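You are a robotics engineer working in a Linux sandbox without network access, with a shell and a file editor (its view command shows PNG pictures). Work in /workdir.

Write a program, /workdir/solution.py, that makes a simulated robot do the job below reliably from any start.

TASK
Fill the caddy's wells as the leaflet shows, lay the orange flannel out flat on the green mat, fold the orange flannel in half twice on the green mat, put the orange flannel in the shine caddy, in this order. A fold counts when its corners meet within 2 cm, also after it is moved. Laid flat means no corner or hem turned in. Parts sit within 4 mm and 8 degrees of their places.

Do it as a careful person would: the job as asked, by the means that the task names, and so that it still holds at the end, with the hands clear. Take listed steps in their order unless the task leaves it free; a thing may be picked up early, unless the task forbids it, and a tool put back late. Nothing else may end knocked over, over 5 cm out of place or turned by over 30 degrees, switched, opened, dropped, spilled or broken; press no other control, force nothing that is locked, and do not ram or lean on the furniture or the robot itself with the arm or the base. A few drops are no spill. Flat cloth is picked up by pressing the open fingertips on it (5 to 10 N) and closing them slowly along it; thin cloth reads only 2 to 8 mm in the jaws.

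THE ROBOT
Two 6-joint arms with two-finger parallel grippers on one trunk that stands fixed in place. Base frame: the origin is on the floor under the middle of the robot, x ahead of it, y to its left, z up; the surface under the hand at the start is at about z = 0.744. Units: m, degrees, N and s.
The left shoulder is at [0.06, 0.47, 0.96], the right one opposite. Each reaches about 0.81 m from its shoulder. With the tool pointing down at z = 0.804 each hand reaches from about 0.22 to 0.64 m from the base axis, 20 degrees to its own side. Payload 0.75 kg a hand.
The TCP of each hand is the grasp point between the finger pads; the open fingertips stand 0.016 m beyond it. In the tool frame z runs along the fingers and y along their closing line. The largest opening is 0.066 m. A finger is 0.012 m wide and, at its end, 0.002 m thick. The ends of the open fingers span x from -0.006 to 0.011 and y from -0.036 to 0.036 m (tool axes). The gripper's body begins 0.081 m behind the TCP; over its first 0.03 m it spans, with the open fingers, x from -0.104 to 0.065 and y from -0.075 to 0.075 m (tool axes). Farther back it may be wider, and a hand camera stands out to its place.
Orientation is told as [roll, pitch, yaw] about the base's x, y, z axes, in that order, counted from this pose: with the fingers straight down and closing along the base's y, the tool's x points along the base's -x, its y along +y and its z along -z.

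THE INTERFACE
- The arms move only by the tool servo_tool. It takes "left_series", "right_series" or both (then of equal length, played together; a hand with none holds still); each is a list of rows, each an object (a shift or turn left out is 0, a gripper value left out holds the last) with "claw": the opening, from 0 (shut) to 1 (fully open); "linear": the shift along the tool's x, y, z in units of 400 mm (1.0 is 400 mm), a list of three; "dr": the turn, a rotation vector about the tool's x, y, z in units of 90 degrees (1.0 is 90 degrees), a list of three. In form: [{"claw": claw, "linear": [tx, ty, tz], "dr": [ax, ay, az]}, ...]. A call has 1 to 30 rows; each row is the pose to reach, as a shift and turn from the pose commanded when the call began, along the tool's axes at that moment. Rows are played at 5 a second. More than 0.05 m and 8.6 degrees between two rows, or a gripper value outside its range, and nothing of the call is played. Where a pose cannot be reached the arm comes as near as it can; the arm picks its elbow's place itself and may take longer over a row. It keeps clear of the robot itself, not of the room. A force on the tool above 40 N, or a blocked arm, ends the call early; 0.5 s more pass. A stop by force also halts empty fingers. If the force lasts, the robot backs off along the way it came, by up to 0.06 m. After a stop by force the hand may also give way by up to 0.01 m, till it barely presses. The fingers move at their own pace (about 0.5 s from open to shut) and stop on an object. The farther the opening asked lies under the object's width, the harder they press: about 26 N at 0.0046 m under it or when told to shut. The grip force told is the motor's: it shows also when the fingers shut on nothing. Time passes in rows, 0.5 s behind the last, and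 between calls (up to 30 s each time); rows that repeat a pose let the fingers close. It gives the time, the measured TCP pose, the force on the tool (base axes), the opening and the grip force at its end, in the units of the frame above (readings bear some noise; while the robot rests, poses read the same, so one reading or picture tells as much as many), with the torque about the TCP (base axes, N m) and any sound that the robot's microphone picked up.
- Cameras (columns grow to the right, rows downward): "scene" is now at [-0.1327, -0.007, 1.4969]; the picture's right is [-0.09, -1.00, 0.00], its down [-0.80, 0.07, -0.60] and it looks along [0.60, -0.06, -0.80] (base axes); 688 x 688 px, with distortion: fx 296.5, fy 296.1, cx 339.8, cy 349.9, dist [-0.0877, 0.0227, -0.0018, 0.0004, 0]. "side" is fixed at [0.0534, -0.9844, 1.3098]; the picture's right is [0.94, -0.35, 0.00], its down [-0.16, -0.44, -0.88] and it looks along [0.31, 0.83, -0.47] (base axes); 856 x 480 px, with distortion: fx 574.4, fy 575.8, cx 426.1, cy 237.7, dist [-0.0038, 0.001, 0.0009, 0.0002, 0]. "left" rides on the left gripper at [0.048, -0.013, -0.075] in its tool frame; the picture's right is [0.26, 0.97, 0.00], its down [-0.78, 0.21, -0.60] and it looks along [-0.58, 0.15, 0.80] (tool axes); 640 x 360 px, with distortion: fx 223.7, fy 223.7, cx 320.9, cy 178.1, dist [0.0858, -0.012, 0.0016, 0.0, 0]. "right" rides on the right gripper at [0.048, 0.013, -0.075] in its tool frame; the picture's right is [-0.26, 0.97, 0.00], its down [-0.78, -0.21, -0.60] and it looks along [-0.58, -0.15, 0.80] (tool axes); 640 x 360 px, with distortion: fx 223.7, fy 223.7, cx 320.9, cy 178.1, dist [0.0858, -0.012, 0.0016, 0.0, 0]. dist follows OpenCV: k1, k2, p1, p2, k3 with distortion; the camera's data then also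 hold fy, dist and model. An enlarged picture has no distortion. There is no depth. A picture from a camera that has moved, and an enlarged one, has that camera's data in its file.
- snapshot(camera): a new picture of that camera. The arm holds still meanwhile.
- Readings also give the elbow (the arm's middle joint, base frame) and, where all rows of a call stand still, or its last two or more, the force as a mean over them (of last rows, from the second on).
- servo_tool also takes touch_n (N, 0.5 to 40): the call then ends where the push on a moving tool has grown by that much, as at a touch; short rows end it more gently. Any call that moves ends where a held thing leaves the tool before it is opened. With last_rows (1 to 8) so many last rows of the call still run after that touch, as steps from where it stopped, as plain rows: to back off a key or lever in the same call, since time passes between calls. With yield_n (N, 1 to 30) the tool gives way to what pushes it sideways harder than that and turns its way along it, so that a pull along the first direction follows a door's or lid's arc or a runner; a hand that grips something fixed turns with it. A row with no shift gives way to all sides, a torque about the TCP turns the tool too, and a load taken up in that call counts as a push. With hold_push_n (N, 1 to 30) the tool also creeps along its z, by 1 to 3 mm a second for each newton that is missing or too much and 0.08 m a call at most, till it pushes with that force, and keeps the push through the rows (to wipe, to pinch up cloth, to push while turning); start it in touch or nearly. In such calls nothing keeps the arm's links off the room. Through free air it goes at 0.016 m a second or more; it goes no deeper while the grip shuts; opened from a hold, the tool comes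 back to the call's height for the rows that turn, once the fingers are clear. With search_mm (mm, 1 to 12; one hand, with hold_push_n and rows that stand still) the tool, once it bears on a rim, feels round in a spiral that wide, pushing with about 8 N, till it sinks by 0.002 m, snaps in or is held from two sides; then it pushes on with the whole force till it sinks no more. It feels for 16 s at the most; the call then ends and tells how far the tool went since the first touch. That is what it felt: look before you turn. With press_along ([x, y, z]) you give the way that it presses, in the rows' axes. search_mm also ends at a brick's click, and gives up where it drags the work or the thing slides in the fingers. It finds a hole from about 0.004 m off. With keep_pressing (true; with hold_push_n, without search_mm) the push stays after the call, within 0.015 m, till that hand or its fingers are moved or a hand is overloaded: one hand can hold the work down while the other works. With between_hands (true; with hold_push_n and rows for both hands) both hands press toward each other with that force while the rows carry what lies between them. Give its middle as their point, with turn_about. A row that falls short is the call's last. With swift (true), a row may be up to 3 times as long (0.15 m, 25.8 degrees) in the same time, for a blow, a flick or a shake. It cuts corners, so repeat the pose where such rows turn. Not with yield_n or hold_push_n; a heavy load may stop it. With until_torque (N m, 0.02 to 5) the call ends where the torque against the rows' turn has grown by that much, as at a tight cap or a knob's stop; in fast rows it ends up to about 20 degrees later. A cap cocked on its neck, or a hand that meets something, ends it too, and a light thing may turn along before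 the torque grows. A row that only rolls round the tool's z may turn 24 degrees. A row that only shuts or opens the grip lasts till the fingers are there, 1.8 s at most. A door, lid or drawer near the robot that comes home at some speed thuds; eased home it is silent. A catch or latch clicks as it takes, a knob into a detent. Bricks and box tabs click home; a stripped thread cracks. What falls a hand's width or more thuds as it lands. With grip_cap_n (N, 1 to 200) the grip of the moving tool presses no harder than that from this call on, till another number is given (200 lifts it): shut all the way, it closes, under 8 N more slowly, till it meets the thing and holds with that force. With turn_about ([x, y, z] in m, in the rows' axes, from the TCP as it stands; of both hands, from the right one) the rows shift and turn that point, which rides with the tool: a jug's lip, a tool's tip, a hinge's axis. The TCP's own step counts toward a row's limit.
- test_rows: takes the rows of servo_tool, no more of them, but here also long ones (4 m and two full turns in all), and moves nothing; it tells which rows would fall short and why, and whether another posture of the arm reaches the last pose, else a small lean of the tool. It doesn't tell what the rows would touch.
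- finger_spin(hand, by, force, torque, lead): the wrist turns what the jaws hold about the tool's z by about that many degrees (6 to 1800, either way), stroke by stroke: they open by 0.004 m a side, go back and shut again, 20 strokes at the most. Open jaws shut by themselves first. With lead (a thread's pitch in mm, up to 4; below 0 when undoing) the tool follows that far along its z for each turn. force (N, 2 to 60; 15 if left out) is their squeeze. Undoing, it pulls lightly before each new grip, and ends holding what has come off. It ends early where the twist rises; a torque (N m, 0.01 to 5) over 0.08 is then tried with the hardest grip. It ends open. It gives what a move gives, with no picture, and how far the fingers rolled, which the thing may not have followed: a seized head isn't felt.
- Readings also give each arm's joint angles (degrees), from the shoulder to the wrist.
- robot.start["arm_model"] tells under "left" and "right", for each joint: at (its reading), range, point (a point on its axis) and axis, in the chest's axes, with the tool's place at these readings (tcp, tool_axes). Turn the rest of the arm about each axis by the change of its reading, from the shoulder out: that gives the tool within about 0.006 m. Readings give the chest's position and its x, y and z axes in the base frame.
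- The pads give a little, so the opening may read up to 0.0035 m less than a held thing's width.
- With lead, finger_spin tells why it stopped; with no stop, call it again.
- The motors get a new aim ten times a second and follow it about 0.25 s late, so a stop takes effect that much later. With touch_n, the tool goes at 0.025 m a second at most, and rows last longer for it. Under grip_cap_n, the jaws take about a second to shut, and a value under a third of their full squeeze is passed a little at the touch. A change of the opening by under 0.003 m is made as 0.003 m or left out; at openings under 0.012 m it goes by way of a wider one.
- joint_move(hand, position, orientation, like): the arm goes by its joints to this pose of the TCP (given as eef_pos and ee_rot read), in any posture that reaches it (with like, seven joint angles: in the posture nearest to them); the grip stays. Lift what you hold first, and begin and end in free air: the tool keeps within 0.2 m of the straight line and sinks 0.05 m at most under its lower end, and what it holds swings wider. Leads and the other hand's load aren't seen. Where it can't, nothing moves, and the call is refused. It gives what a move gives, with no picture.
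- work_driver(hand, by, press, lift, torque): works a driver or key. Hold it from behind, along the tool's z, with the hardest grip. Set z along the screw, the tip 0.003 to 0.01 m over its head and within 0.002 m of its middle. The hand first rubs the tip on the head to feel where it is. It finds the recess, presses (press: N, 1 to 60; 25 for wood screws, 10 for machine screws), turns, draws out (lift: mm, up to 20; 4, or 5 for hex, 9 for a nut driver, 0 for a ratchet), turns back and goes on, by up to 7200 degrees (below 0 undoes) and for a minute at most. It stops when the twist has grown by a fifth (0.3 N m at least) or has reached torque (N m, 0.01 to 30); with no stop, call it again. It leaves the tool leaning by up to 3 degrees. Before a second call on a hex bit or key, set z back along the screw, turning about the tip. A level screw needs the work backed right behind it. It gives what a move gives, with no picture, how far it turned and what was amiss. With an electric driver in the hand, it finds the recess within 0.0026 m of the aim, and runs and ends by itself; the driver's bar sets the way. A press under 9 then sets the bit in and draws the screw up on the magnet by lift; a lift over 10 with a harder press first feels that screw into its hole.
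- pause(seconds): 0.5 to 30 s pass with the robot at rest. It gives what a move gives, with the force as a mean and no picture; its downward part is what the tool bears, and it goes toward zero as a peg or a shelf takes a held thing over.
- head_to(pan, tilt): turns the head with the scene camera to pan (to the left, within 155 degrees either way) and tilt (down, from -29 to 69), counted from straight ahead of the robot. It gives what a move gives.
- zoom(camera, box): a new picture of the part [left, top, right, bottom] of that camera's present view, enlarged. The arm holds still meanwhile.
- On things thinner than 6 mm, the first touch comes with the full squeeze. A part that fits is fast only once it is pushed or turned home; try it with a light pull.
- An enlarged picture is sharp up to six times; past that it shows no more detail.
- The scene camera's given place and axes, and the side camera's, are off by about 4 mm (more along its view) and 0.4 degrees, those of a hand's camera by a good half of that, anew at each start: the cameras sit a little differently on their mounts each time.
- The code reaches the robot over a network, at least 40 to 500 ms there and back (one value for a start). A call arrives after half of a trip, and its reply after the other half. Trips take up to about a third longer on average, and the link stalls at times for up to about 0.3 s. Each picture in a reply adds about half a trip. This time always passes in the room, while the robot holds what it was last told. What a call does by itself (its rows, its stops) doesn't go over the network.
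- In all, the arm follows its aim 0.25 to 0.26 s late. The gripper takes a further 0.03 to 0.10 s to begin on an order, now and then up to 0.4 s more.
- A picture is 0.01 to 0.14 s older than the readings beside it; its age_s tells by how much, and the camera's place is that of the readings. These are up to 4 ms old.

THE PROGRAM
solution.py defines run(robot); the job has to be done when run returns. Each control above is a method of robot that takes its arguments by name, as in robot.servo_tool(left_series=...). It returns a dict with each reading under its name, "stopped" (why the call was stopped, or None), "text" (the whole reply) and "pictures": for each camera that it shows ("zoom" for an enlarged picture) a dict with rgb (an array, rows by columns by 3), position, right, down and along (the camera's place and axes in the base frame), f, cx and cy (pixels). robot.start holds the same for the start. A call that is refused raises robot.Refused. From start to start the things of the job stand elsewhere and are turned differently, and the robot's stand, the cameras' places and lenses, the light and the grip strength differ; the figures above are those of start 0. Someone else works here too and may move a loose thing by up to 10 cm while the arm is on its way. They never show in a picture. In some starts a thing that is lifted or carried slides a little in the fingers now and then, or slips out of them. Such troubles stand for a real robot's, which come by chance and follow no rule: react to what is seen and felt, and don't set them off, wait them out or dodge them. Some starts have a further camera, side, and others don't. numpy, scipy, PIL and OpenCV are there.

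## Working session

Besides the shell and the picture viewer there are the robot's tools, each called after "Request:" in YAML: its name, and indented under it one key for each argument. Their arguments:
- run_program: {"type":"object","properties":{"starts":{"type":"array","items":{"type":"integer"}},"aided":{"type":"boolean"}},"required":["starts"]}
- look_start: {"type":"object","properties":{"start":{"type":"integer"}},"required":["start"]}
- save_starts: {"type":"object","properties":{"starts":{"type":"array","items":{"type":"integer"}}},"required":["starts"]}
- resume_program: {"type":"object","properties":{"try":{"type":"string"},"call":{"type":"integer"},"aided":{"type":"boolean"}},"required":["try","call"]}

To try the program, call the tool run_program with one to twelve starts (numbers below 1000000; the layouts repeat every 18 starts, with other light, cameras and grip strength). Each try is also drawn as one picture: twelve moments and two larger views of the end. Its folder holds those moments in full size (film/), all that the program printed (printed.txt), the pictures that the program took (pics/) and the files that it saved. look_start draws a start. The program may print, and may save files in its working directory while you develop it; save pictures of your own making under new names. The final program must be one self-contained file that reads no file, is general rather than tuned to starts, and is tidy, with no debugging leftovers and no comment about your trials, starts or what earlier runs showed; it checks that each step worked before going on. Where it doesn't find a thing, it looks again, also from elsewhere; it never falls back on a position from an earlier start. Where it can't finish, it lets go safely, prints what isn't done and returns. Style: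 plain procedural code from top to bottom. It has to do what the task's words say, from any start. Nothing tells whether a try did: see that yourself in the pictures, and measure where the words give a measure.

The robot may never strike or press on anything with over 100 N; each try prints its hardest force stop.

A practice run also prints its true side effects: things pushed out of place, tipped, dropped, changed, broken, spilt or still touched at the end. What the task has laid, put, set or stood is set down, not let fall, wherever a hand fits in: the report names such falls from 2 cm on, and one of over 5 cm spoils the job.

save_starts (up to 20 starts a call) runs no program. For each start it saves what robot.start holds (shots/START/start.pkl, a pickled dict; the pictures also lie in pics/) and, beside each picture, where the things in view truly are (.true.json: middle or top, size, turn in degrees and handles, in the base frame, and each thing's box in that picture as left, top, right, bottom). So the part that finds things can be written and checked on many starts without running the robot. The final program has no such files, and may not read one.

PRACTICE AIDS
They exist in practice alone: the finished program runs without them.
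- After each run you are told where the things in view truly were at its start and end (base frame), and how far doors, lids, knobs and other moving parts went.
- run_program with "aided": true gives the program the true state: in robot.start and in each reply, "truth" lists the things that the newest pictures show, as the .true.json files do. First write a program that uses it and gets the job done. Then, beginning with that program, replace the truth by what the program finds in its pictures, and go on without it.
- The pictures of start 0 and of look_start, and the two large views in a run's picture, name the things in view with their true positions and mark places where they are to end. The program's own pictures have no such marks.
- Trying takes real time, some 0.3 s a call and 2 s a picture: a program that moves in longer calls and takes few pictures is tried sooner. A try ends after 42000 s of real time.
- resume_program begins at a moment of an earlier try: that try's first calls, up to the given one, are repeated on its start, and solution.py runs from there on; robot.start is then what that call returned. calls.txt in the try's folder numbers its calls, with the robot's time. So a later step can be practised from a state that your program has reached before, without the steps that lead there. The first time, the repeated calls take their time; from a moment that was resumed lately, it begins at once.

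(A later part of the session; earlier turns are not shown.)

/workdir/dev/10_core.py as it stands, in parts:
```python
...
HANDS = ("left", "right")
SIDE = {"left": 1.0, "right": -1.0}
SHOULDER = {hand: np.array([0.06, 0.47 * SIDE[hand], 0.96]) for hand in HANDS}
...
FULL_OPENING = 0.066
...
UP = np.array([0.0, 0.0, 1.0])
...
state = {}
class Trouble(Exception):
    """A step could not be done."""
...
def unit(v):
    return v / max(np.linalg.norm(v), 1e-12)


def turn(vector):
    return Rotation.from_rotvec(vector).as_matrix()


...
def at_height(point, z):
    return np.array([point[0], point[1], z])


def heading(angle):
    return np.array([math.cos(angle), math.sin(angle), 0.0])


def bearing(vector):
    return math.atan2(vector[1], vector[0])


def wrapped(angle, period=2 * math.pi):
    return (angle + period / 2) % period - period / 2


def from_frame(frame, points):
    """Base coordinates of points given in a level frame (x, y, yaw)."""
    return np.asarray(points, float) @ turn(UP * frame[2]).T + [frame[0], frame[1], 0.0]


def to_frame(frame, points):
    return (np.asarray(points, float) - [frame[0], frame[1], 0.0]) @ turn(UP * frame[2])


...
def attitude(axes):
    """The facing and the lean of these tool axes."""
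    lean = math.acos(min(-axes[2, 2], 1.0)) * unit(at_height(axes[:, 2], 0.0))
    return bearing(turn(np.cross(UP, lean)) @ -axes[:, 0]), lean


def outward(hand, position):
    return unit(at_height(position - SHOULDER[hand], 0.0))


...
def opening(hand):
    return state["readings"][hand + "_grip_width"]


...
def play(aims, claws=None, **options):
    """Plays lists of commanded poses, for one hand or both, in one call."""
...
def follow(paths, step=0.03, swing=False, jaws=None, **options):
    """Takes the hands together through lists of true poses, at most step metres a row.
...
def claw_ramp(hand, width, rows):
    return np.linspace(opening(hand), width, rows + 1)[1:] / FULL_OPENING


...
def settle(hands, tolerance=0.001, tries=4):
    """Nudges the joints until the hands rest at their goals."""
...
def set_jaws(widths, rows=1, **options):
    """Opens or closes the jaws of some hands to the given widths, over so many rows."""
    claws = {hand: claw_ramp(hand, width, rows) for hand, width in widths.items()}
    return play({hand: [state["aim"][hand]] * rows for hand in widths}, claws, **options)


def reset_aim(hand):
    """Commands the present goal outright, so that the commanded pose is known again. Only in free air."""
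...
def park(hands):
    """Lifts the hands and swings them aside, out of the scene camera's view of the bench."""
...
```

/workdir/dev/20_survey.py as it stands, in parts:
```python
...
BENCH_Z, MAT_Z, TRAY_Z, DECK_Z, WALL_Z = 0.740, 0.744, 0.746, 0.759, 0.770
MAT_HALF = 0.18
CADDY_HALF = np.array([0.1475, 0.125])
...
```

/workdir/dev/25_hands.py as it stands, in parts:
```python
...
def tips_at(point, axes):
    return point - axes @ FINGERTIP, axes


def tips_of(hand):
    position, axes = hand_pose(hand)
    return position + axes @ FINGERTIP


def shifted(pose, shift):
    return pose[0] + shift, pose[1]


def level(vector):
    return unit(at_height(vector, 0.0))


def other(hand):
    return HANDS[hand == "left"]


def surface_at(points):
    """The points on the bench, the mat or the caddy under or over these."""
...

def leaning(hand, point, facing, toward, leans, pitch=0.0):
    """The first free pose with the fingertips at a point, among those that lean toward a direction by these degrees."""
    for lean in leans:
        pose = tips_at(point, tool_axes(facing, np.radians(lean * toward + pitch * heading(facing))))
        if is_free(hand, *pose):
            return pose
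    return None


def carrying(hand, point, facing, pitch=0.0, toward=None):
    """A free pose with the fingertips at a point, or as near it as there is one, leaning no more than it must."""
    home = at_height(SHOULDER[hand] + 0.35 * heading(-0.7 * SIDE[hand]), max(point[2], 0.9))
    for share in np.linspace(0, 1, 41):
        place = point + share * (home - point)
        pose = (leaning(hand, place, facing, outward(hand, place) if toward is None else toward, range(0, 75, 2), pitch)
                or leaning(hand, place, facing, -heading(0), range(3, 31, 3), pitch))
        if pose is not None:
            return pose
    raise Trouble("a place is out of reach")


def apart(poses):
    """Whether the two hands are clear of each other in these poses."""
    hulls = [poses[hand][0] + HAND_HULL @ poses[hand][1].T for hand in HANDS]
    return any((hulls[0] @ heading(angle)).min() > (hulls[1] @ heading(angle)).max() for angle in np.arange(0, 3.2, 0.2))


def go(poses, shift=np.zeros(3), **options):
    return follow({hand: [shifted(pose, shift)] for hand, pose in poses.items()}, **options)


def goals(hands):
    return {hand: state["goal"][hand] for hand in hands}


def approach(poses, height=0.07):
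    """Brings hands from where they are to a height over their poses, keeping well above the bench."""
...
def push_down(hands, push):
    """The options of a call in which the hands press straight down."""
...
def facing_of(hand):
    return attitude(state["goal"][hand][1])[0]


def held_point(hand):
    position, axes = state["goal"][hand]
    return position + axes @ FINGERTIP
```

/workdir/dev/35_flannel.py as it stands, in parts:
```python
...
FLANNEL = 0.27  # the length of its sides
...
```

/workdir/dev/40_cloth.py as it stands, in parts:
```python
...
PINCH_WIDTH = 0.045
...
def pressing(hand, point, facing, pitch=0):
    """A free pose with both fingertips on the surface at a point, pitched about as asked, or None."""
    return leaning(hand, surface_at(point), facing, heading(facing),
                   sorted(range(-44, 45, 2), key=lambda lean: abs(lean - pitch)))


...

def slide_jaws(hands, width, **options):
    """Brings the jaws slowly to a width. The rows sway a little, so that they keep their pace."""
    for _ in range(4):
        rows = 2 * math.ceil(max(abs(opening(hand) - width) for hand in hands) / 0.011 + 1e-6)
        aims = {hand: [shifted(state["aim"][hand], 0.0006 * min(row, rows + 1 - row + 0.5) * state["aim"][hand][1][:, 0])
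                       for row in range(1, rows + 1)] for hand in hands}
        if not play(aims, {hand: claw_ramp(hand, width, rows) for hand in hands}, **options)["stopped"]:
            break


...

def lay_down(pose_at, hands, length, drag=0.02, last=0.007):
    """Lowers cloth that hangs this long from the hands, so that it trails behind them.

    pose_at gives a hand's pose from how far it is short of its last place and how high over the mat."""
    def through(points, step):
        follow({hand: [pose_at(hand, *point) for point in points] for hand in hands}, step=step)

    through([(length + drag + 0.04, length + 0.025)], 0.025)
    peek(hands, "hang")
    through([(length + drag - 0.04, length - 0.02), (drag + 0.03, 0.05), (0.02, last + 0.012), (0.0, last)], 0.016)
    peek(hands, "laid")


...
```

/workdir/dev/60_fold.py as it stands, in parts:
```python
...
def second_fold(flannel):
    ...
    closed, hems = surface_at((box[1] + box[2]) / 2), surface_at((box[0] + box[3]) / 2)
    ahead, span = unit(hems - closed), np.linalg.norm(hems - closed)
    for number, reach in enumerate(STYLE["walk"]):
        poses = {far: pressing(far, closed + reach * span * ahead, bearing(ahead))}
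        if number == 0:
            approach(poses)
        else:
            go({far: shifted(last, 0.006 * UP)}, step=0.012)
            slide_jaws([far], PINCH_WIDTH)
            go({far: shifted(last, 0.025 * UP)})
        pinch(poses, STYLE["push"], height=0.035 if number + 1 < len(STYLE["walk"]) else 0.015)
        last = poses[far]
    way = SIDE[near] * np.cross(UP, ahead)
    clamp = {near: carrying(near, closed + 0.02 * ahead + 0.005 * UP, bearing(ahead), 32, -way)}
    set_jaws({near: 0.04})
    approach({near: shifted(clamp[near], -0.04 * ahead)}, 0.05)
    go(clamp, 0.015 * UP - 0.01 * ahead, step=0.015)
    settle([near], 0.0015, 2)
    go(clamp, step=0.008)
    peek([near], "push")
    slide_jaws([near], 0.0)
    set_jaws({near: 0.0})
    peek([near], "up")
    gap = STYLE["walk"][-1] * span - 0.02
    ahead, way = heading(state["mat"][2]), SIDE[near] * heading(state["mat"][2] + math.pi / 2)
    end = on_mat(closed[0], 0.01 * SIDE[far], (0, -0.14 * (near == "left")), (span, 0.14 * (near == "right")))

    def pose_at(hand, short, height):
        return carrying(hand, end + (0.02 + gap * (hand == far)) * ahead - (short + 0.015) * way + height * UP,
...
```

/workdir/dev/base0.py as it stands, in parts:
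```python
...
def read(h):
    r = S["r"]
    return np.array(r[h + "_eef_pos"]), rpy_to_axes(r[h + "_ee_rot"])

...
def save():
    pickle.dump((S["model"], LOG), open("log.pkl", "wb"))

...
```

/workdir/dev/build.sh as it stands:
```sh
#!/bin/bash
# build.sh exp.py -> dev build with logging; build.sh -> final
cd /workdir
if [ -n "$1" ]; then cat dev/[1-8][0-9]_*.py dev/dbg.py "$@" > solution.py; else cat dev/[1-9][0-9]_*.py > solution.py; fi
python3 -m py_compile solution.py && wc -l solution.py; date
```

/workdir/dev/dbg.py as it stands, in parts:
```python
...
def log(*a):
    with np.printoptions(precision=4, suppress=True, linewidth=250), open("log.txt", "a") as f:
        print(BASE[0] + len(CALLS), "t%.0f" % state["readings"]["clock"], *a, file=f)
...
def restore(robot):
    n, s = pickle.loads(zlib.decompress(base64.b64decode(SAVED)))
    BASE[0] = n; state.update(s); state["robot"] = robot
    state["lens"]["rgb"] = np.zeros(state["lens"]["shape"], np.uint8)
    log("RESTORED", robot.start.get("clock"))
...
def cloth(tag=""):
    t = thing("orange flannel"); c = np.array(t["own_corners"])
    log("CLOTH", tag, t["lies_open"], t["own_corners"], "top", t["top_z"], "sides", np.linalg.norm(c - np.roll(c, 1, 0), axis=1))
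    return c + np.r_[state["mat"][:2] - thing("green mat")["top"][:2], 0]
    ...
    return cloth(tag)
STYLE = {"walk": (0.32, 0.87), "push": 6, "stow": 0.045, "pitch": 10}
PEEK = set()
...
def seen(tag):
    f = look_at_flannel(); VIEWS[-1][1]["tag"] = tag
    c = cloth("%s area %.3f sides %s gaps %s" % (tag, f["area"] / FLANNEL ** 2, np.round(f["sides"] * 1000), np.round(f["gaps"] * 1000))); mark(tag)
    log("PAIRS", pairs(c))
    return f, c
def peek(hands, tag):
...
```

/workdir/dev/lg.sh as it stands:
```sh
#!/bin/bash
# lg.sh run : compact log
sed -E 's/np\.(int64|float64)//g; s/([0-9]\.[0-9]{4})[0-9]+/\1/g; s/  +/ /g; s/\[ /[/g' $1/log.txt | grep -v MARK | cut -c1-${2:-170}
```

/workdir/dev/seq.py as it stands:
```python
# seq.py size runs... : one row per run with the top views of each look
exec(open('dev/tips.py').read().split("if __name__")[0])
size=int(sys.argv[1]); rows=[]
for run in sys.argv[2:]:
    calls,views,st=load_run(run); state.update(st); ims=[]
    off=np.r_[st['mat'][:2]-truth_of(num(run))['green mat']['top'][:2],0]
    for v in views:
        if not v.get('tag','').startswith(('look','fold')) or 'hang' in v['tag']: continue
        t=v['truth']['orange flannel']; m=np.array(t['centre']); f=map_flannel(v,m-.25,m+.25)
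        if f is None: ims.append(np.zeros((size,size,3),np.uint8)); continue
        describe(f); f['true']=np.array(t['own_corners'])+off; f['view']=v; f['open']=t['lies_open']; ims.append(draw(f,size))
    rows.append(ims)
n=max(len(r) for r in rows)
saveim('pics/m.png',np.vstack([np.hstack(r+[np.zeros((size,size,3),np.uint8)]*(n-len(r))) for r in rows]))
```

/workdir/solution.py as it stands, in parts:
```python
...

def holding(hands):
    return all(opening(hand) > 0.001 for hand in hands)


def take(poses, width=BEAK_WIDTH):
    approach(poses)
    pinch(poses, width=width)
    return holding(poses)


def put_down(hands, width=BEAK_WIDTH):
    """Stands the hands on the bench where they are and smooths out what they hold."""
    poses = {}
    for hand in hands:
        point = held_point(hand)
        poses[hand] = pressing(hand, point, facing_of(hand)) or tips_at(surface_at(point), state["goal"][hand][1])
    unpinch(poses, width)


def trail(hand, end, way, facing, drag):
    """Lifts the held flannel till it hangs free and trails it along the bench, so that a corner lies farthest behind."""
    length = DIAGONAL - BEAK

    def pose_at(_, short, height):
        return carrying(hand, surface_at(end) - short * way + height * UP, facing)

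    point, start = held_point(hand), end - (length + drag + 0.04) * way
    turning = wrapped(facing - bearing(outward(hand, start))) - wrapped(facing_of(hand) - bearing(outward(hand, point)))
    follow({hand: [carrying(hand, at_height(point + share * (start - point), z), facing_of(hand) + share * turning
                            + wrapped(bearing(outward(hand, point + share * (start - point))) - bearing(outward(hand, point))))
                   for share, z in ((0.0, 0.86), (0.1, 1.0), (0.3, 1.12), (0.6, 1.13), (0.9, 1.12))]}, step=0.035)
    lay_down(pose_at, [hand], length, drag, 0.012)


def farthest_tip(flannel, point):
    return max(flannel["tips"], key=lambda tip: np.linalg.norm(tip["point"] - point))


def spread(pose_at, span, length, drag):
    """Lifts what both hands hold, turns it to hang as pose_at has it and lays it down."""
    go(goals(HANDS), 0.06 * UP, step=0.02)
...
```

View /workdir/pics/m.png

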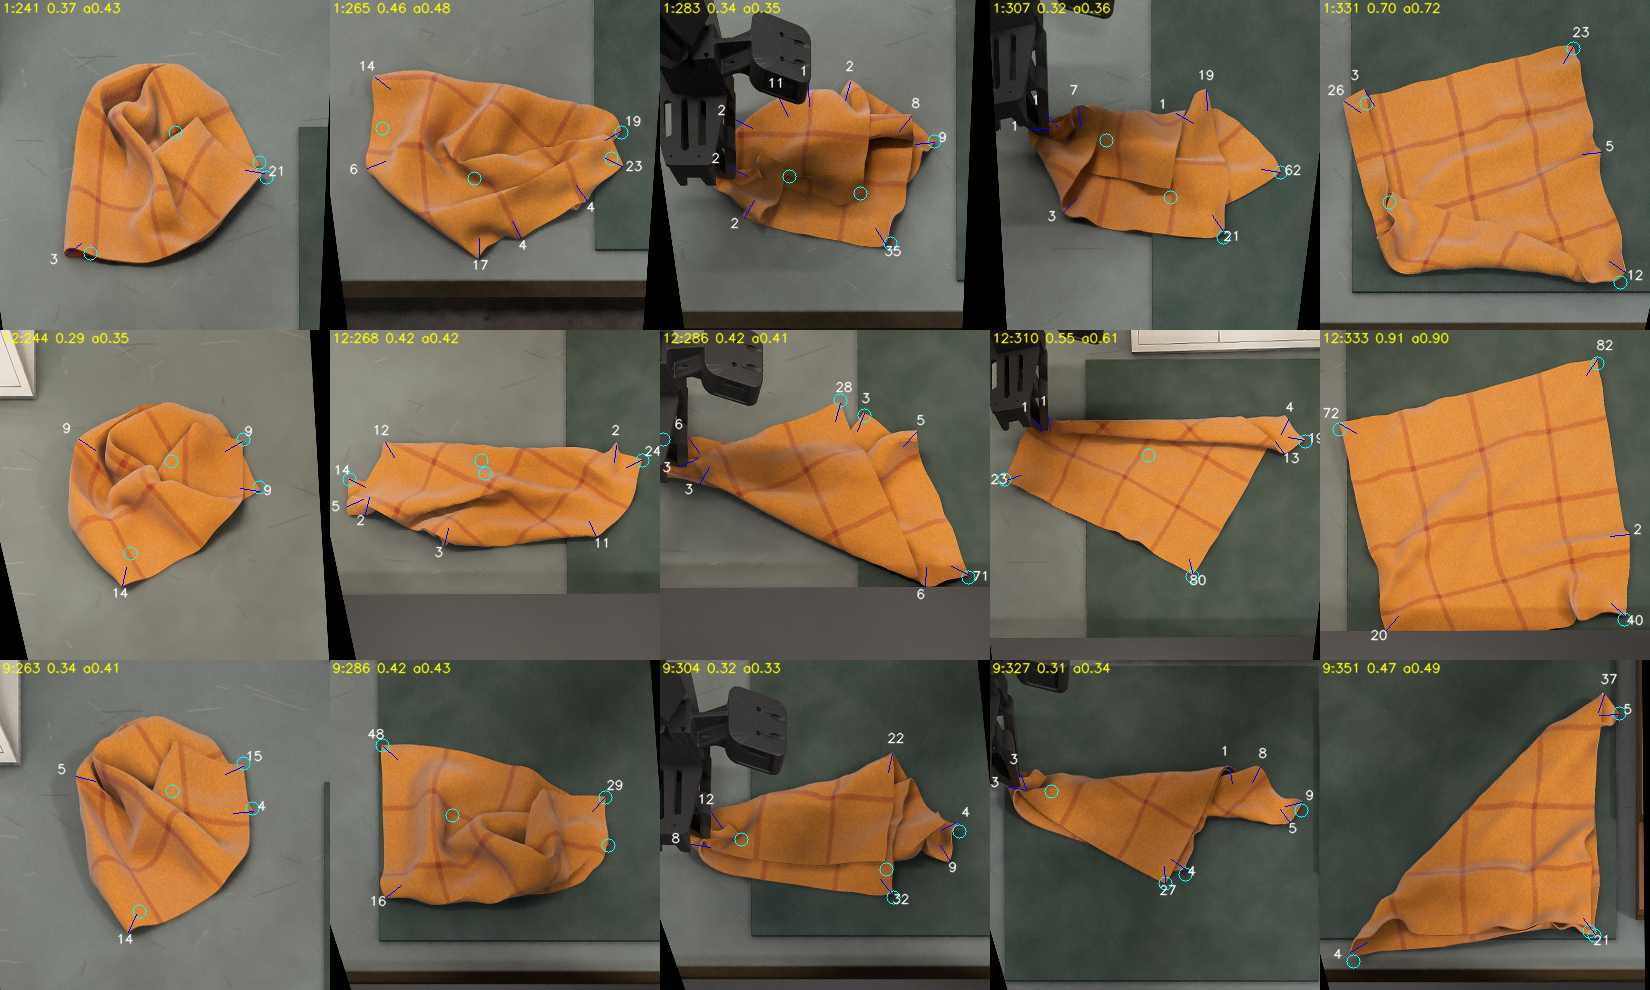

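```bash
cd /workdir && cp dev/50_flatten.py dev/old_flatten.py && python3 - <<'E'
p='/workdir/dev/25_hands.py'; s=open(p).read()
def rep(a,b):
    global s
    assert s.count(a)==1,(s.count(a),a); s=s.replace(a,b)
rep('def carrying(hand, point, facing, pitch=0.0, toward=None):','def carrying(hand, point, facing, pitch=0.0, toward=None, least=0):')
rep('''        pose = (leaning(hand, place, facing, outward(hand, place) if toward is None else toward, range(0, 75, 2), pitch)
''','''        way = outward(hand, place) if toward is None else toward
        pose = (leaning(hand, place, facing, way, range(least, 75, 2), pitch)
''')
open(p,'w').write(s)
p='/workdir/dev/40_cloth.py'; s=open(p).read()
a=s.index('def slide_jaws'); b=s.index('def lay_down')
s=s[:a]+'''def holding(hands):
    return all(opening(hand) > 0.001 for hand in hands)


def slide_jaws(shifts, width, **options):
    """Brings the jaws slowly to a width, while each hand moves by its shift.

    The rows also sway a little, so that they keep their pace."""
    ends = {hand: state["aim"][hand][0] + shift for hand, shift in shifts.items()}
    for _ in range(4):
        rows = 2 * math.ceil(max(abs(opening(hand) - width) for hand in shifts) / 0.011 + 1e-6)
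        aims = {}
        for hand in shifts:
            position, axes = state["aim"][hand]
            rest = at_height(ends[hand] - position, 0.0) * np.any(shifts[hand])
            aims[hand] = [(position + rest * row / rows + 0.0006 * min(row, rows + 1.5 - row) * axes[:, 0], axes)
                          for row in range(1, rows + 1)]
        if not play(aims, {hand: claw_ramp(hand, width, rows) for hand in shifts}, **options)["stopped"]:
            break


def in_place(hands):
    return {hand: np.zeros(3) for hand in hands}


def rise(poses, height):
    """Lifts the hands off the surface that they pressed on."""
    go(poses, height * UP, step=0.012)
    for hand in poses:
        reset_aim(hand)


def pinch(poses, push=5.0, width=PINCH_WIDTH, height=0.03, shifts=None):
    """From above their poses, presses the open fingertips on the cloth, closes them along it and lifts a little."""
    shifts = shifts or in_place(poses)
    go(poses, 0.02 * UP, step=0.02, jaws=width)
    settle(poses, 0.0015, 2)
    go(poses, step=0.007)
    play({hand: [state["aim"][hand]] * 3 for hand in poses}, **push_down(poses, push))
    peek(poses, "push")
    slide_jaws(shifts, 0.0, **push_down(poses, push))
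    set_jaws({hand: 0.0 for hand in poses})
    peek(poses, "shut")
    rise({hand: shifted(pose, shifts[hand]) for hand, pose in poses.items()}, height)
    peek(poses, "up")
    return holding(poses)


def unpinch(poses, width=PINCH_WIDTH, shifts=None):
    """Puts pinched ridges down and smooths them out by opening the jaws along the cloth."""
    shifts = shifts or in_place(poses)
    go(poses, step=0.008)
    peek(poses, "down")
    slide_jaws(shifts, min(width + 0.008, FULL_OPENING), **push_down(poses, 5.0))
    peek(poses, "opened")
    rise({hand: shifted(pose, shifts[hand]) for hand, pose in poses.items()}, 0.04)


'''+s[b:]
open(p,'w').write(s)
p='/workdir/dev/60_fold.py'; s=open(p).read()
s=s.replace('slide_jaws([far],','slide_jaws(in_place([far]),').replace('slide_jaws([near],','slide_jaws(in_place([near]),')
open(p,'w').write(s)
E
cat > dev/50_flatten.py <<'E'


# ---------------------------------------------------------------- laying the flannel flat

DIAGONAL = FLANNEL * math.sqrt(2)
BEAK = 0.034  # how far inside a corner it is pinched, across its diagonal
BEAK_WIDTH = 0.04
LEFT = np.array([0.0, 1.0, 0.0])


def work_place():
    """The frame on the mat where the flannel is laid: as near the middle between the arms as the mat allows."""
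    wanted = to_frame(state["mat"], [0.37, 0.0, 0.0])
    return np.r_[from_frame(state["mat"], np.clip(wanted, -0.025, 0.025))[:2], state["mat"][2]]


def lane():
    """A point between the arms, clear of the caddy and of the bench's edge."""
    return np.array([max(state["mat"][0] - 0.08, 0.34), max(state["mat"][1] + 0.01, 0.0), MAT_Z])


def is_flat(flannel):
    return flannel["gaps"].max() < 0.009 and flannel["sides"].min() > 0.955 * FLANNEL and flannel["area"] > 0.95 * FLANNEL ** 2


def lies_on_mat(flannel):
    return np.abs(to_frame(state["mat"], flannel["box"])[:, :2]).max() < MAT_HALF


def tip_grip(hand, tip, depth=BEAK, slants=(0, 15, -15, 30, -30, 45, -45, 60, -60)):
    """A pose that raises a ridge along the middle of a tip, or as nearly along it as the arm allows, or None."""
    point = tip["point"] + depth * tip["inward"]
    if np.all(np.abs(to_frame(state["caddy"], point)[:2]) < CADDY_HALF + 0.03):
        return None
    for slant, pitch in itertools.product(slants, (0, 12, 24)):
        facing = bearing(tip["inward"]) + math.radians(slant)
        pose = pressing(hand, point, facing, pitch) if abs(wrapped(facing - bearing(outward(hand, point)))) < 2.6 else None
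        if pose is not None and apart({hand: pose, other(hand): state["goal"][other(hand)]}):
            return pose
    return None


def take(hand, tip, pose):
    """Pinches a tip, moving inward as the jaws gather the cloth. False if they stay empty."""
    approach({hand: pose})
    state["slant"][hand] = wrapped(facing_of(hand) - bearing(tip["inward"]))
    return pinch({hand: pose}, width=BEAK_WIDTH, shifts={hand: STYLE["gather"] * tip["inward"]})


def put_down(hands):
    """Stands the hands on the bench where they are and smooths out the tips that they hold."""
    for pitch in (0, 12, 24):
        poses = {hand: pressing(hand, held_point(hand), facing_of(hand), pitch)
                 or tips_at(surface_at(held_point(hand)), state["goal"][hand][1]) for hand in hands}
        if apart({**goals(HANDS), **poses}):
            break
    unpinch(poses, BEAK_WIDTH, {hand: -STYLE["ungather"] * heading(facing_of(hand) - state["slant"][hand]) for hand in hands})
    park(hands)


def trail(hand, end):
    """Lifts the held flannel till it hangs free and trails it to the left, so that a corner lies farthest behind."""
    point, start = held_point(hand), np.array([end[0], max(end[1] - 0.55, state["mat"][1] - 0.13), 0.0])
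    facing = -math.pi / 2 + state["slant"][hand] if hand == "left" else math.pi / 2
    rolls = [wrapped(angle - bearing(outward(hand, place))) for angle, place in ((facing_of(hand), point), (facing, start))]
    path = []
    for share, z in ((0.0, 0.86), (0.1, 1.0), (0.3, 1.12), (0.6, 1.13), (1.0, 1.11)):
        place = at_height(point + share * (start - point), z)
        path.append(carrying(hand, place, bearing(outward(hand, place)) + rolls[0] + share * (rolls[1] - rolls[0])))
    follow({hand: path}, step=0.035)
    peek([hand], "hang")
    follow({hand: [carrying(hand, at_height(start + share * (end - start), MAT_Z + height), facing)
                   for share, height in ((0.3, 0.3), (0.58, 0.23), (0.82, 0.11), (0.93, 0.035), (1.0, 0.012))]}, step=0.025)
    peek([hand], "laid")
    return holding([hand])


def side_by_side(middle, across, span, turns):
    """Poses of both hands, span apart on a line with a bearing, each turned from it by its own angle."""
    for least in range(0, 50, 6):
        poses = {hand: carrying(hand, middle + SIDE[hand] * span / 2 * heading(across), across + turns[hand], least=least)
                 for hand in HANDS}
        if apart(poses):
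            break
    return poses


def follow_both(poses, step):
    follow({hand: [pair[hand] for pair in poses] for hand in HANDS}, step=step)


def stretch():
    """Lifts what both hands hold and draws it taut. Gives the span, and the hands' turns from the line between them."""
    middle, line = (held_point("left") + held_point("right")) / 2, held_point("left") - held_point("right")
    span, across, high = np.linalg.norm(line), bearing(line), at_height(lane(), 1.03)
    turns = {hand: facing_of(hand) - across for hand in HANDS}
    follow_both([side_by_side(middle + np.array([share, share, rise]) * (high - middle),
                              across + share * wrapped(math.pi / 2 - across), span - 0.01, turns)
                 for share, rise in ((0.0, 0.2), (0.1, 0.6), (0.4, 0.95), (0.7, 1.0), (1.0, 1.0))], 0.03)
    for span in np.arange(span + 0.005, DIAGONAL, 0.015):
        go(side_by_side(high, math.pi / 2, span, turns))
        reached = np.linalg.norm(tips_of("left") - tips_of("right"))
        log("STRETCH %.3f %.3f" % (span, reached), [opening(hand) for hand in HANDS])
        if reached < span - 0.01 or not holding(HANDS):
            break
    peek(HANDS, "hang")
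    return reached, turns


def spread(end, way, length, span, turns):
    """Lays down what hangs this long from both hands, which go forward (way 1) or back (-1) and finish about end."""
    ahead = way * heading(state["mat"][2])
    follow_both([side_by_side(end - short * ahead + height * UP, state["mat"][2] + math.pi / 2, span, turns)
                 for short, height in ((length + 0.08, length + 0.03), (length, length - 0.015), (0.07, 0.055),
                                       (0.025, 0.022), (0.0, 0.012))], 0.02)
    peek(HANDS, "laid")
    return holding(HANDS)


def next_corner(point, tip):
    """How likely a tip is the corner next to the one that is pinched at a point."""
    line = at_height(point - tip["point"], 0.0)
    angle = abs(wrapped(bearing(line) - bearing(tip["inward"])))
    return (tip["corner"] + 0.02) / (1 + ((np.linalg.norm(line) - 0.242) / 0.025) ** 4 + ((angle - 0.72) / 0.35) ** 4)


def first_tip(flannel):
    """The tip for the left hand to begin with, its grip, and whether the right hand can then take the next corner."""
    options = []
    for tip in flannel["tips"]:
        pose = tip_grip("left", tip)
        if pose is not None:
            point = tip["point"] + BEAK * tip["inward"]
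            partner = max([next_corner(point, second) for second in flannel["tips"]
                           if unit(point - second["point"])[1] > 0.35 and tip_grip("right", second)], default=0.0)
            paired = min(partner, tip["corner"]) > 0.18
            options.append((tip["corner"] + paired * (1 + partner) + np.linalg.norm(tip["point"] - flannel["middle"]),
                            tip, pose, paired))
    return max(options, key=lambda option: option[0], default=(0, None, None, False))[1:]


def second_tip(flannel, least):
    """The tip for the right hand and its grip: the next corner if it shows this well, else the farthest tip."""
    point = held_point("left")
    options = [(tip, tip_grip("right", tip)) for tip in flannel["tips"] if tip["point"][1] < point[1] - 0.06]
    return max([option for option in options if option[1] is not None], default=(None, None), key=lambda option: (
        max(next_corner(point, option[0]), least), np.linalg.norm(option[0]["point"] - point) + 0.03 * option[0]["corner"]))


def drag_over(hand, flannel, point):
    """Takes the reachable tip that is farthest from a point and trails the flannel by it."""
    for tip in sorted(flannel["tips"], key=lambda tip: -np.linalg.norm(tip["point"] - point) - 0.03 * tip["corner"]):
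        pose = tip_grip(hand, tip)
        if pose is not None:
            return take(hand, tip, pose) and trail(hand, at_height(lane(), 0.0) * [1, 0, 0] + (0.33 if hand == "left" else 0.15) * LEFT)
    return False


def open_out(flannel):
    """Gets two neighbouring corners into the hands and spreads the flannel by them.

    Where none show, a trailed flannel gives opposite corners, and spread by these it lies as a triangle."""
    tip, pose, paired = first_tip(flannel)
    log("FIRST", None if tip is None else (tip["point"], tip["corner"]), paired)
    if tip is None:
        drag_over("right", flannel, np.array([0.4, -1.0, 0.0]))
        return
    end = np.array([lane()[0], 0.33 + 0.4 * lane()[1], 0.0])
    if not take("left", tip, pose) or not (paired or trail("left", end)):
        return
    if not paired and tip["corner"] < 0.4:
        put_down(["left"])
        if not drag_over("left", seen("look drag")[0], end):
            return
    for least in (0.0 if paired else 0.3, 0.0):
        tip, pose = second_tip(seen("look held")[0], least)
        log("SECOND", None if tip is None else (tip["point"], tip["corner"], next_corner(held_point("left"), tip)))
        if tip is None or not take("right", tip, pose):
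            return
        way = np.sign(np.cross(tip["inward"], held_point("right") - held_point("left"))[2])
        span, turns = stretch()
        if not holding(HANDS):
            return
        if span < 0.255:
            spread(from_frame(work_place(), [way * 0.097, 0.0, MAT_Z]), way, FLANNEL - 0.03, span, turns)
            return
        if not spread(lane() + [0.09, 0.0, 0.0], 1, DIAGONAL / 2, span, turns):
            return
        put_down(["right"])


def release():
    """Lays down whatever the hands hold and clears them away."""
    held = [hand for hand in HANDS if holding([hand]) and opening(hand) < 0.015]
    if len(held) == 1 and held_point(held[0])[2] > MAT_Z + 0.06:
        park([other(held[0])])
        trail(held[0], np.array([lane()[0], 0.33 if held[0] == "left" else 0.15, 0.0]))
    if held:
        put_down(held)
    park(HANDS)


def lay_flat():
    state["slant"] = {hand: 0.0 for hand in HANDS}
    for count in range(STYLE["rounds"]):
        flannel = seen("look round%d" % count)[0]
        if is_flat(flannel) and not STYLE.get("again"):
            return flannel
        open_out(flannel)
        release()
    return seen("look last")[0]
E
sed -i 's/"pitch": 10}/"pitch": 10, "gather": 0.015, "ungather": 0.025, "rounds": 4}/' dev/dbg.py
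cat > dev/e21.py <<'E'

@guarded
def run(robot):
    restore(robot)
    STYLE["again"] = True
    PEEK.update(["up", "down", "opened"])
    lay_flat()
E
python3 dev/resume.py runs/033_start12 "look square"; dev/build.sh dev/_state.py dev/e21.py
```

```text
call 290 clock 518.4
1991 solution.py
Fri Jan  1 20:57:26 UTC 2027
```

Request:
resume_program:
  try: "033_start12"
  call: 290
  aided: true

```text
start 12: the program ran to its end; ended at 742 s after 139 calls; force stops 0; side effects: none; picture: runs/034_start12/film.png
truly, at the start (base frame, m): wax tin middle [0.24, 0.217, 0.753], turned 143.0 degrees; dauber middle [0.265, 0.424, 0.779], turned 169.0 degrees; cream jar middle [0.317, 0.267, 0.764], turned -90.0 degrees; edge dye bottle middle [0.333, 0.174, 0.777], turned -100.0 degrees; orange flannel middle [0.496, 0.279, 0.756], its own corners [[0.525, 0.268, 0.741], [0.498, 0.177, 0.741], [0.547, 0.194, 0.744], [0.43, 0.31, 0.741]], 29% lying open; green mat top [0.395, -0.085, 0.744], turned -90.0 degrees; caddy top [0.425, -0.41, 0.746], turned -90.0 degrees; steel shank middle [0.33, 0.523, 0.76], turned 0.0 degrees; heel dowel middle [0.423, 0.525, 0.769], turned 0.0 degrees; heel dowel middle [0.468, 0.525, 0.769], turned 0.0 degrees; cork filler middle [0.397, 0.586, 0.76], turned 0.0 degrees; rubber top piece middle [0.294, 0.585, 0.762], turned 0.0 degrees
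truly, at the end (base frame, m): wax tin middle [0.28, -0.327, 0.759], turned 19.0 degrees; dauber middle [0.28, -0.39, 0.785], turned 131.0 degrees; cream jar middle [0.279, -0.447, 0.77], turned 111.0 degrees; edge dye bottle middle [0.279, -0.505, 0.783], turned 118.0 degrees; orange flannel middle [0.372, -0.059, 0.746], its own corners [[0.236, 0.073, 0.746], [0.501, 0.079, 0.745], [0.51, -0.196, 0.747], [0.239, -0.197, 0.745]], 96% lying open; green mat top [0.395, -0.085, 0.744], turned -90.0 degrees; caddy top [0.424, -0.41, 0.746], turned -90.0 degrees; rubber top piece middle [0.294, 0.585, 0.762], turned 0.0 degrees; dark heel lift middle [0.294, 0.673, 0.761], turned 0.0 degrees; cork filler middle [0.397, 0.586, 0.76], turned 0.0 degrees; dark heel lift middle [0.394, 0.673, 0.761], turned 0.0 degrees; steel shank middle [0.33, 0.523, 0.76], turned 0.0 degrees; parts board middle [0.395, 0.665, 0.756], turned -90.0 degrees; heel dowel middle [0.423, 0.525, 0.769], turned 0.0 degrees; leather sole middle [0.395, 0.773, 0.768], turned 0.0 degrees; heel dowel middle [0.468, 0.525, 0.769], turned 0.0 degrees
```

```bash
cd /workdir; cat > dev/cl.sh <<'E'
#!/bin/bash
# cl.sh run [grep -v pattern] : compact cloth log
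mkdir -p /tmp/l; if grep -q "MARK filled" $1/log.txt; then sed -n '/MARK filled/,$p' $1/log.txt > /tmp/l/log.txt; else cp $1/log.txt /tmp/l/log.txt; fi
dev/lg.sh /tmp/l 400 | grep -v -E "${2:-PAIRS| push | shut | down | opened }" | sed -E 's/ top 0.*//; s/array//g; s/\[\[.*\]\]//; s/miss .*lean/lean/' | cut -c1-${3:-150}
E
chmod +x dev/cl.sh; r=$(ls -d runs/* | tail -1); dev/cl.sh $r; python3 dev/seq.py 330 $r; python3 - <<'E'
from PIL import Image; import numpy as np
a=np.array(Image.open('/workdir/pics/m.png')); n=a.shape[1]//330; c=5
a=np.hstack([a,np.zeros((330,330*(-n%c),3),np.uint8)]); Image.fromarray(np.vstack([a[:,i:i+330*c] for i in range(0,a.shape[1],330*c)])).save('/workdir/pics/m.png')
E
```

```text
290 t518 RESTORED 519.1
292 t518 CLOTH look round0 area 0.900 sides [275. 218. 260. 279.] gaps [1. 3. 17. 2.] 0.91 
292 t518 FIRST (([0.4342, 0.1065, 0.745 ]), (0.6985)) True
302 t539 up left [0.4106 0.0652 0.7775] lean 0 Fz -3.8 w 0.0 3.8
306 t545 CLOTH look round1 area 0.926 sides [266. 211. 278. 299.] gaps [1. 2. 24. 3.] 0.93 
306 t545 FIRST (([0.4337, 0.1097, 0.745 ]), (0.8256)) True
316 t564 up left [0.4095 0.068 0.7789] lean 0 Fz -4.0 w 0.0027 5.2
319 t564 CLOTH look held area 0.902 sides [248. 212. 285. 303.] gaps [12. 3. 27. 1.] 0.9 
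319 t564 SECOND (([0.5117, -0.1347, 0.745 ]), (0.8406), (0.8092))
328 t583 up right [0.4661 -0.1125 0.7718] lean 12 Fz -4.5 w 0.0029 8.7
331 t589 STRETCH 0.197 0.196 [0.0026, 0.0029]
332 t590 STRETCH 0.212 0.208 [0.0027, 0.0029]
333 t591 STRETCH 0.227 0.211 [0.0027, 0.0029]
335 t599 laid left [0.4642 0.0456 0.759 ] lean 6 Fz 2.6 w 0.0027 5.2
335 t599 laid right [0.467 -0.1576 0.7567] lean 6 Fz 1.6 w 0.0029 8.6
347 t615 CLOTH look round2 area 1.017 sides [274. 264. 275. 274.] gaps [1. 5. 6. 1.] 0.97 
347 t615 FIRST (([0.2358, 0.0871, 0.745 ]), (0.7951)) True
357 t632 up left [0.2744 0.0508 0.7776] lean 0 Fz -4.4 w 0.0026 10.1
360 t632 CLOTH look held area 0.685 sides [208. 147. 251. 376.] gaps [5. 1. 49. 52.] 0.89 
360 t632 SECOND (([0.2233, -0.1697, 0.745 ]), (0.7166), (0.6766))
369 t648 up right [0.2641 -0.1347 0.7805] lean 2 Fz -2.6 w 0.0019 32.7
372 t653 STRETCH 0.198 0.197 [0.0026, 0.0019]
373 t654 STRETCH 0.213 0.204 [0.0026, 0.0019]
374 t655 STRETCH 0.228 0.208 [0.0026, 0.0019]
376 t664 laid left [0.2708 0.0446 0.7575] lean 0 Fz -4.9 w 0.0026 10.7
376 t664 laid right [0.2728 -0.1573 0.7578] lean 0 Fz -4.2 w 0.0019 33.3
388 t678 CLOTH look round3 area 1.035 sides [272. 273. 277. 273.] gaps [1. 3. 1. 0.] 0.98 
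388 t678 FIRST (([0.2323, 0.0817, 0.745 ]), (0.6948)) True
397 t694 up left [0.268 0.0461 0.7793] lean 0 Fz -3.0 w 0.0026 6.7
400 t694 CLOTH look held area 0.675 sides [223. 146. 226. 371.] gaps [1. 1. 37. 57.] 0.9 
400 t694 SECOND (([0.2223, -0.1797, 0.745 ]), (0.7632), (0.7648))
410 t711 up right [0.265 -0.146 0.784] lean 2 Fz 2.9 w 0.0019 33.1
413 t716 STRETCH 0.202 0.201 [0.0026, 0.0019]
414 t717 STRETCH 0.217 0.209 [0.0026, 0.002]
415 t718 STRETCH 0.232 0.217 [0.0026, 0.0024]
417 t727 laid left [0.2707 0.0486 0.7573] lean 0 Fz -5.2 w 0.0026 5.9
417 t727 laid right [0.2729 -0.1602 0.7588] lean 0 Fz -4.0 w 0.0019 33.2
429 t741 CLOTH look last area 1.008 sides [267. 267. 277. 270.] gaps [4. 7. 1. 1.] 0.96 
```

View /workdir/pics/m.png

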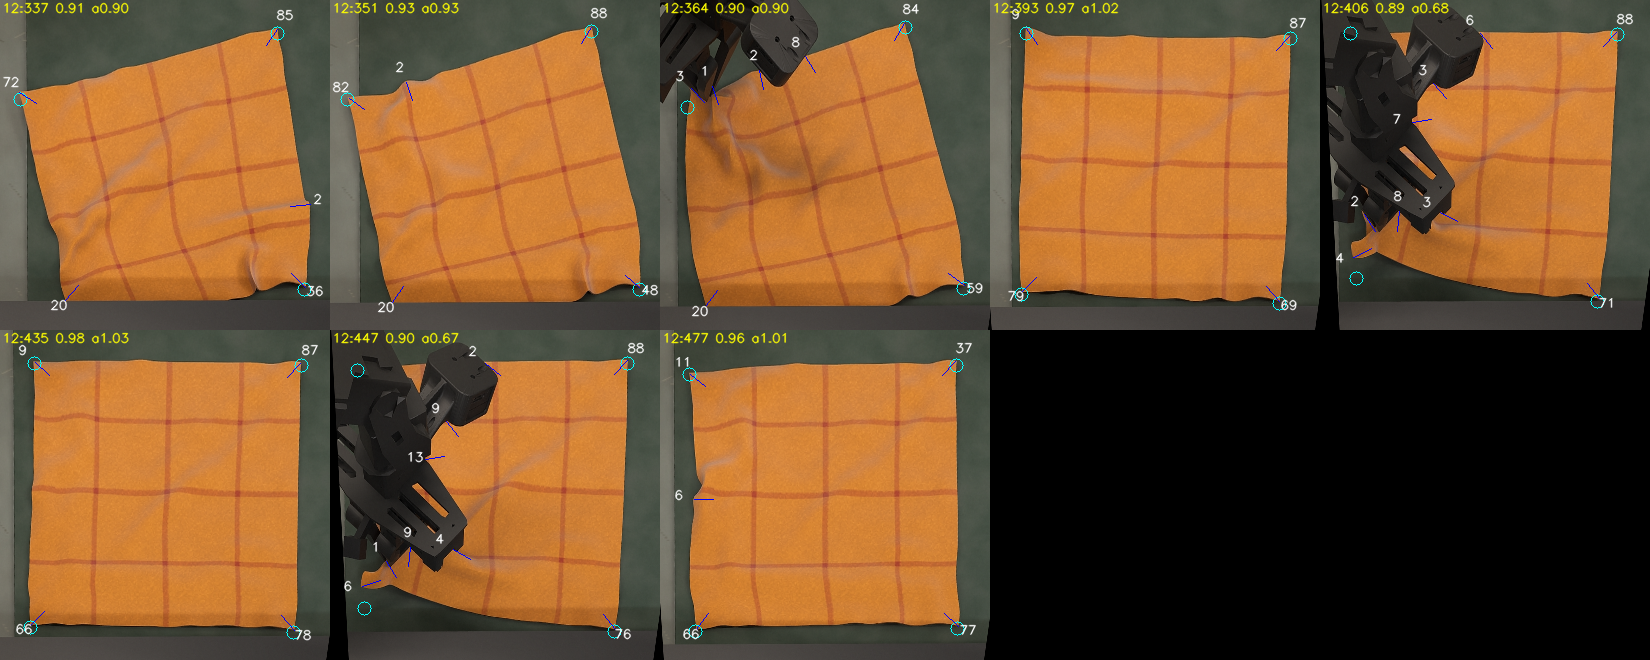

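```bash
cd /workdir
python3 - <<'E'
p='/workdir/dev/25_hands.py'; s=open(p).read()
def rep(a,b):
    global s
    assert s.count(a)==1,(s.count(a),a); s=s.replace(a,b)
rep('def leaning(hand, point, facing, toward, leans, pitch=0.0):','def leaning(hand, point, facing, toward, leans, tilt=np.zeros(3)):')
rep('np.radians(lean * toward + pitch * heading(facing))','np.radians(lean * toward + tilt)')
a=s.index('def carrying'); b=s.index('def apart')
s=s[:a]+'''def carrying(hand, point, facing, tilt=np.zeros(3), least=0):
    """A free pose with the fingertips at a point, or as near it as there is one, leaning no more than it must."""
    home = at_height(SHOULDER[hand] + 0.35 * heading(-0.7 * SIDE[hand]), max(point[2], 0.9))
    for share in np.linspace(0, 1, 41):
        place = point + share * (home - point)
        pose = (leaning(hand, place, facing, outward(hand, place), range(least, 75, 2), tilt)
                or leaning(hand, place, facing, -heading(0), range(3, 31, 3), tilt))
        if pose is not None:
            return pose
    raise Trouble("a place is out of reach")


'''+s[b:]
open(p,'w').write(s)
p='/workdir/dev/40_cloth.py'; s=open(p).read()
s=s[:s.index('def lay_down')].rstrip()+'\n'
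open(p,'w').write(s)
p='/workdir/dev/50_flatten.py'; s=open(p).read()
rep('''def side_by_side(middle, across, span, turns):
    """Poses of both hands, span apart on a line with a bearing, each turned from it by its own angle."""
    for least in range(0, 50, 6):
        poses = {hand: carrying(hand, middle + SIDE[hand] * span / 2 * heading(across), across + turns[hand], least=least)
                 for hand in HANDS}
''','''def side_by_side(middle, across, span, turns):
    """Poses of both hands, span apart on a line with a bearing, each turned from it by its own angle."""
    for least in range(0, 50, 6):
        poses = {hand: carrying(hand, middle + SIDE[hand] * span / 2 * heading(across), across + turns[hand], least=least)
                 for hand in HANDS}
''')
open(p,'w').write(s)
E
cp dev/60_fold.py dev/old_fold.py; cat > dev/60_fold.py <<'E'


# ---------------------------------------------------------------- folding

def on_mat(x, y, low, high):
    """The point nearest to x and y from which cloth, stretching from low to high along the mat's axes, lies on it."""
    local = np.clip(to_frame(state["mat"], [x, y, MAT_Z])[:2], 0.012 - MAT_HALF - np.array(low),
                    MAT_HALF - 0.012 - np.array(high))
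    return from_frame(state["mat"], np.r_[local, MAT_Z])


def lay_doubled(end):
    """Lifts the ridge that both hands hold till the flannel hangs doubled, and lays it down with the fold at end.

    The hands come toward the robot and tip the hanging halves backward, so that no hem gets turned under."""
    middle, line = (held_point("left") + held_point("right")) / 2, held_point("left") - held_point("right")
    span, first = np.linalg.norm(line[:2]), bearing(line)
    grips = {hand: attitude(turn(-UP * first) @ state["goal"][hand][1]) for hand in HANDS}
    ahead, last = heading(state["mat"][2]), state["mat"][2] + math.pi / 2

    def poses_at(point, across, tilt):
        return {hand: carrying(hand, point + SIDE[hand] * span / 2 * heading(across), across + facing,
                               turn(UP * across) @ np.degrees(lean) + tilt * heading(across - math.pi / 2))
                for hand, (facing, lean) in grips.items()}

    drag, tilt = STYLE["drag"], STYLE["tilt"]
    start = end + (0.18 + drag) * ahead + 0.155 * UP
    follow_both([poses_at(at_height(middle + share * (start - middle), start[2]), first + share * wrapped(last - first),
                          share * tilt) for share in np.linspace(0, 1, 5)], 0.02)
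    peek(HANDS, "hang")
    follow_both([poses_at(end + short * ahead + height * UP, last, tilt) for short, height in
                 ((0.1 + drag, 0.11), (0.04 + drag, 0.06), (drag, 0.03), (0.0, 0.012))], 0.016)
    peek(HANDS, "laid")
    held = holding(HANDS)
    set_jaws({hand: 0.02 for hand in HANDS}, 3)
    poses = goals(HANDS)
    follow_both([{hand: shifted(poses[hand], -back * ahead + up * UP) for hand in HANDS}
                 for back, up in ((0.022, 0.012), (0.03, 0.09))], 0.012)
    return held


def first_fold(flannel):
    """Lifts the flat flannel by both ends of its middle line and lays it down doubled, the fold toward the robot."""
    box = flannel["box"]
    ends = {"left": (box[0] + box[1]) / 2, "right": (box[2] + box[3]) / 2}
    across = level(ends["left"] - ends["right"])
    poses = {hand: pressing(hand, ends[hand] - 0.024 * SIDE[hand] * across, bearing(-SIDE[hand] * across), 14)
             for hand in HANDS}
    approach(poses)
    return pinch(poses, STYLE["push"]) and lay_doubled(on_mat(0.33, -0.03, (0, -FLANNEL / 2), (FLANNEL / 2, FLANNEL / 2)))


def second_fold(flannel):
    """Raises a ridge of both layers across the doubled flannel, lifts it by both ends and lays it down."""
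    box = flannel["box"]
    closed, hems = surface_at((box[1] + box[2]) / 2), surface_at((box[0] + box[3]) / 2)
    ahead, span = unit(hems - closed), np.linalg.norm(hems - closed)
    poses = [{"right": pressing("right", closed + reach * span * ahead, bearing(ahead))} for reach in STYLE["walk"]]
    approach(poses[0])
    pinch(poses[0], STYLE["push"], height=0.035)
    go(poses[0], 0.006 * UP, step=0.012)
    slide_jaws(in_place(["right"]), PINCH_WIDTH)
    go(poses[0], 0.025 * UP)
    pinch(poses[1], STYLE["push"], height=0.015)
    clamp = {"left": carrying("left", closed + 0.02 * ahead + 0.005 * UP, bearing(ahead), 32 * ahead)}
    set_jaws({"left": 0.04})
    approach({"left": shifted(clamp["left"], -0.04 * ahead)}, 0.05)
    go(clamp, 0.015 * UP - 0.01 * ahead, step=0.015)
    settle(["left"], 0.0015, 2)
    go(clamp, step=0.008)
    peek(["left"], "push")
    slide_jaws(in_place(["left"]), 0.0)
    set_jaws({"left": 0.0})
    peek(["left"], "up")
    return lay_doubled(on_mat(0.33, -0.02, (0, -FLANNEL / 4), (FLANNEL / 2, FLANNEL / 4)))
E
sed -i 's/"gather": 0.015/"drag": 0.05, "tilt": 30, "gather": 0.015/' dev/dbg.py
cat > dev/e22.py <<'E'

@guarded
def run(robot):
    restore(robot)
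    f, c = seen("look")
    PEEK.update(["up", "hang", "laid"])
    first_fold(f); park(HANDS)
    f, c = seen("look fold1")
    second_fold(f); park(HANDS)
    f, c = seen("look fold2")
E
python3 dev/resume.py runs/034_start12 "look round3"; dev/build.sh dev/_state.py dev/e22.py
```

```text
call 388 clock 677.9
1954 solution.py
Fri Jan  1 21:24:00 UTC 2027
```

Request:
resume_program:
  try: "034_start12"
  call: 388
  aided: true

```text
start 12: the program ran to its end; ended at 816 s after 64 calls; force stops 0; side effects: none; picture: runs/035_start12/film.png
truly, at the start (base frame, m): wax tin middle [0.24, 0.217, 0.753], turned 143.0 degrees; dauber middle [0.265, 0.424, 0.779], turned 169.0 degrees; cream jar middle [0.317, 0.267, 0.764], turned -90.0 degrees; edge dye bottle middle [0.333, 0.174, 0.777], turned -100.0 degrees; orange flannel middle [0.496, 0.279, 0.756], its own corners [[0.525, 0.268, 0.741], [0.498, 0.177, 0.741], [0.547, 0.194, 0.744], [0.43, 0.31, 0.741]], 29% lying open; green mat top [0.395, -0.085, 0.744], turned -90.0 degrees; caddy top [0.425, -0.41, 0.746], turned -90.0 degrees; steel shank middle [0.33, 0.523, 0.76], turned 0.0 degrees; heel dowel middle [0.423, 0.525, 0.769], turned 0.0 degrees; heel dowel middle [0.468, 0.525, 0.769], turned 0.0 degrees; cork filler middle [0.397, 0.586, 0.76], turned 0.0 degrees; rubber top piece middle [0.294, 0.585, 0.762], turned 0.0 degrees
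truly, at the end (base frame, m): wax tin middle [0.28, -0.327, 0.759], turned 19.0 degrees; dauber middle [0.28, -0.39, 0.785], turned 131.0 degrees; cream jar middle [0.279, -0.447, 0.77], turned 111.0 degrees; edge dye bottle middle [0.279, -0.505, 0.783], turned 118.0 degrees; orange flannel middle [0.439, -0.023, 0.749], its own corners [[0.507, -0.098, 0.747], [0.5, -0.097, 0.752], [0.483, -0.09, 0.747], [0.492, -0.088, 0.745]], 28% lying open; green mat top [0.395, -0.085, 0.744], turned -90.0 degrees; caddy top [0.424, -0.41, 0.746], turned -90.0 degrees; toe plate middle [0.491, 0.585, 0.761], turned 0.0 degrees; dark heel lift middle [0.394, 0.673, 0.761], turned 0.0 degrees; heel dowel middle [0.423, 0.525, 0.769], turned 0.0 degrees; cork filler middle [0.397, 0.586, 0.76], turned 0.0 degrees; heel dowel middle [0.468, 0.525, 0.769], turned 0.0 degrees; pale heel lift middle [0.494, 0.673, 0.761], turned 0.0 degrees; shine caddy middle [0.384, -0.41, 0.756], turned -90.0 degrees; parts board middle [0.395, 0.665, 0.756], turned -90.0 degrees; leaflet middle [0.689, 0.62, 0.873], turned -90.0 degrees
```

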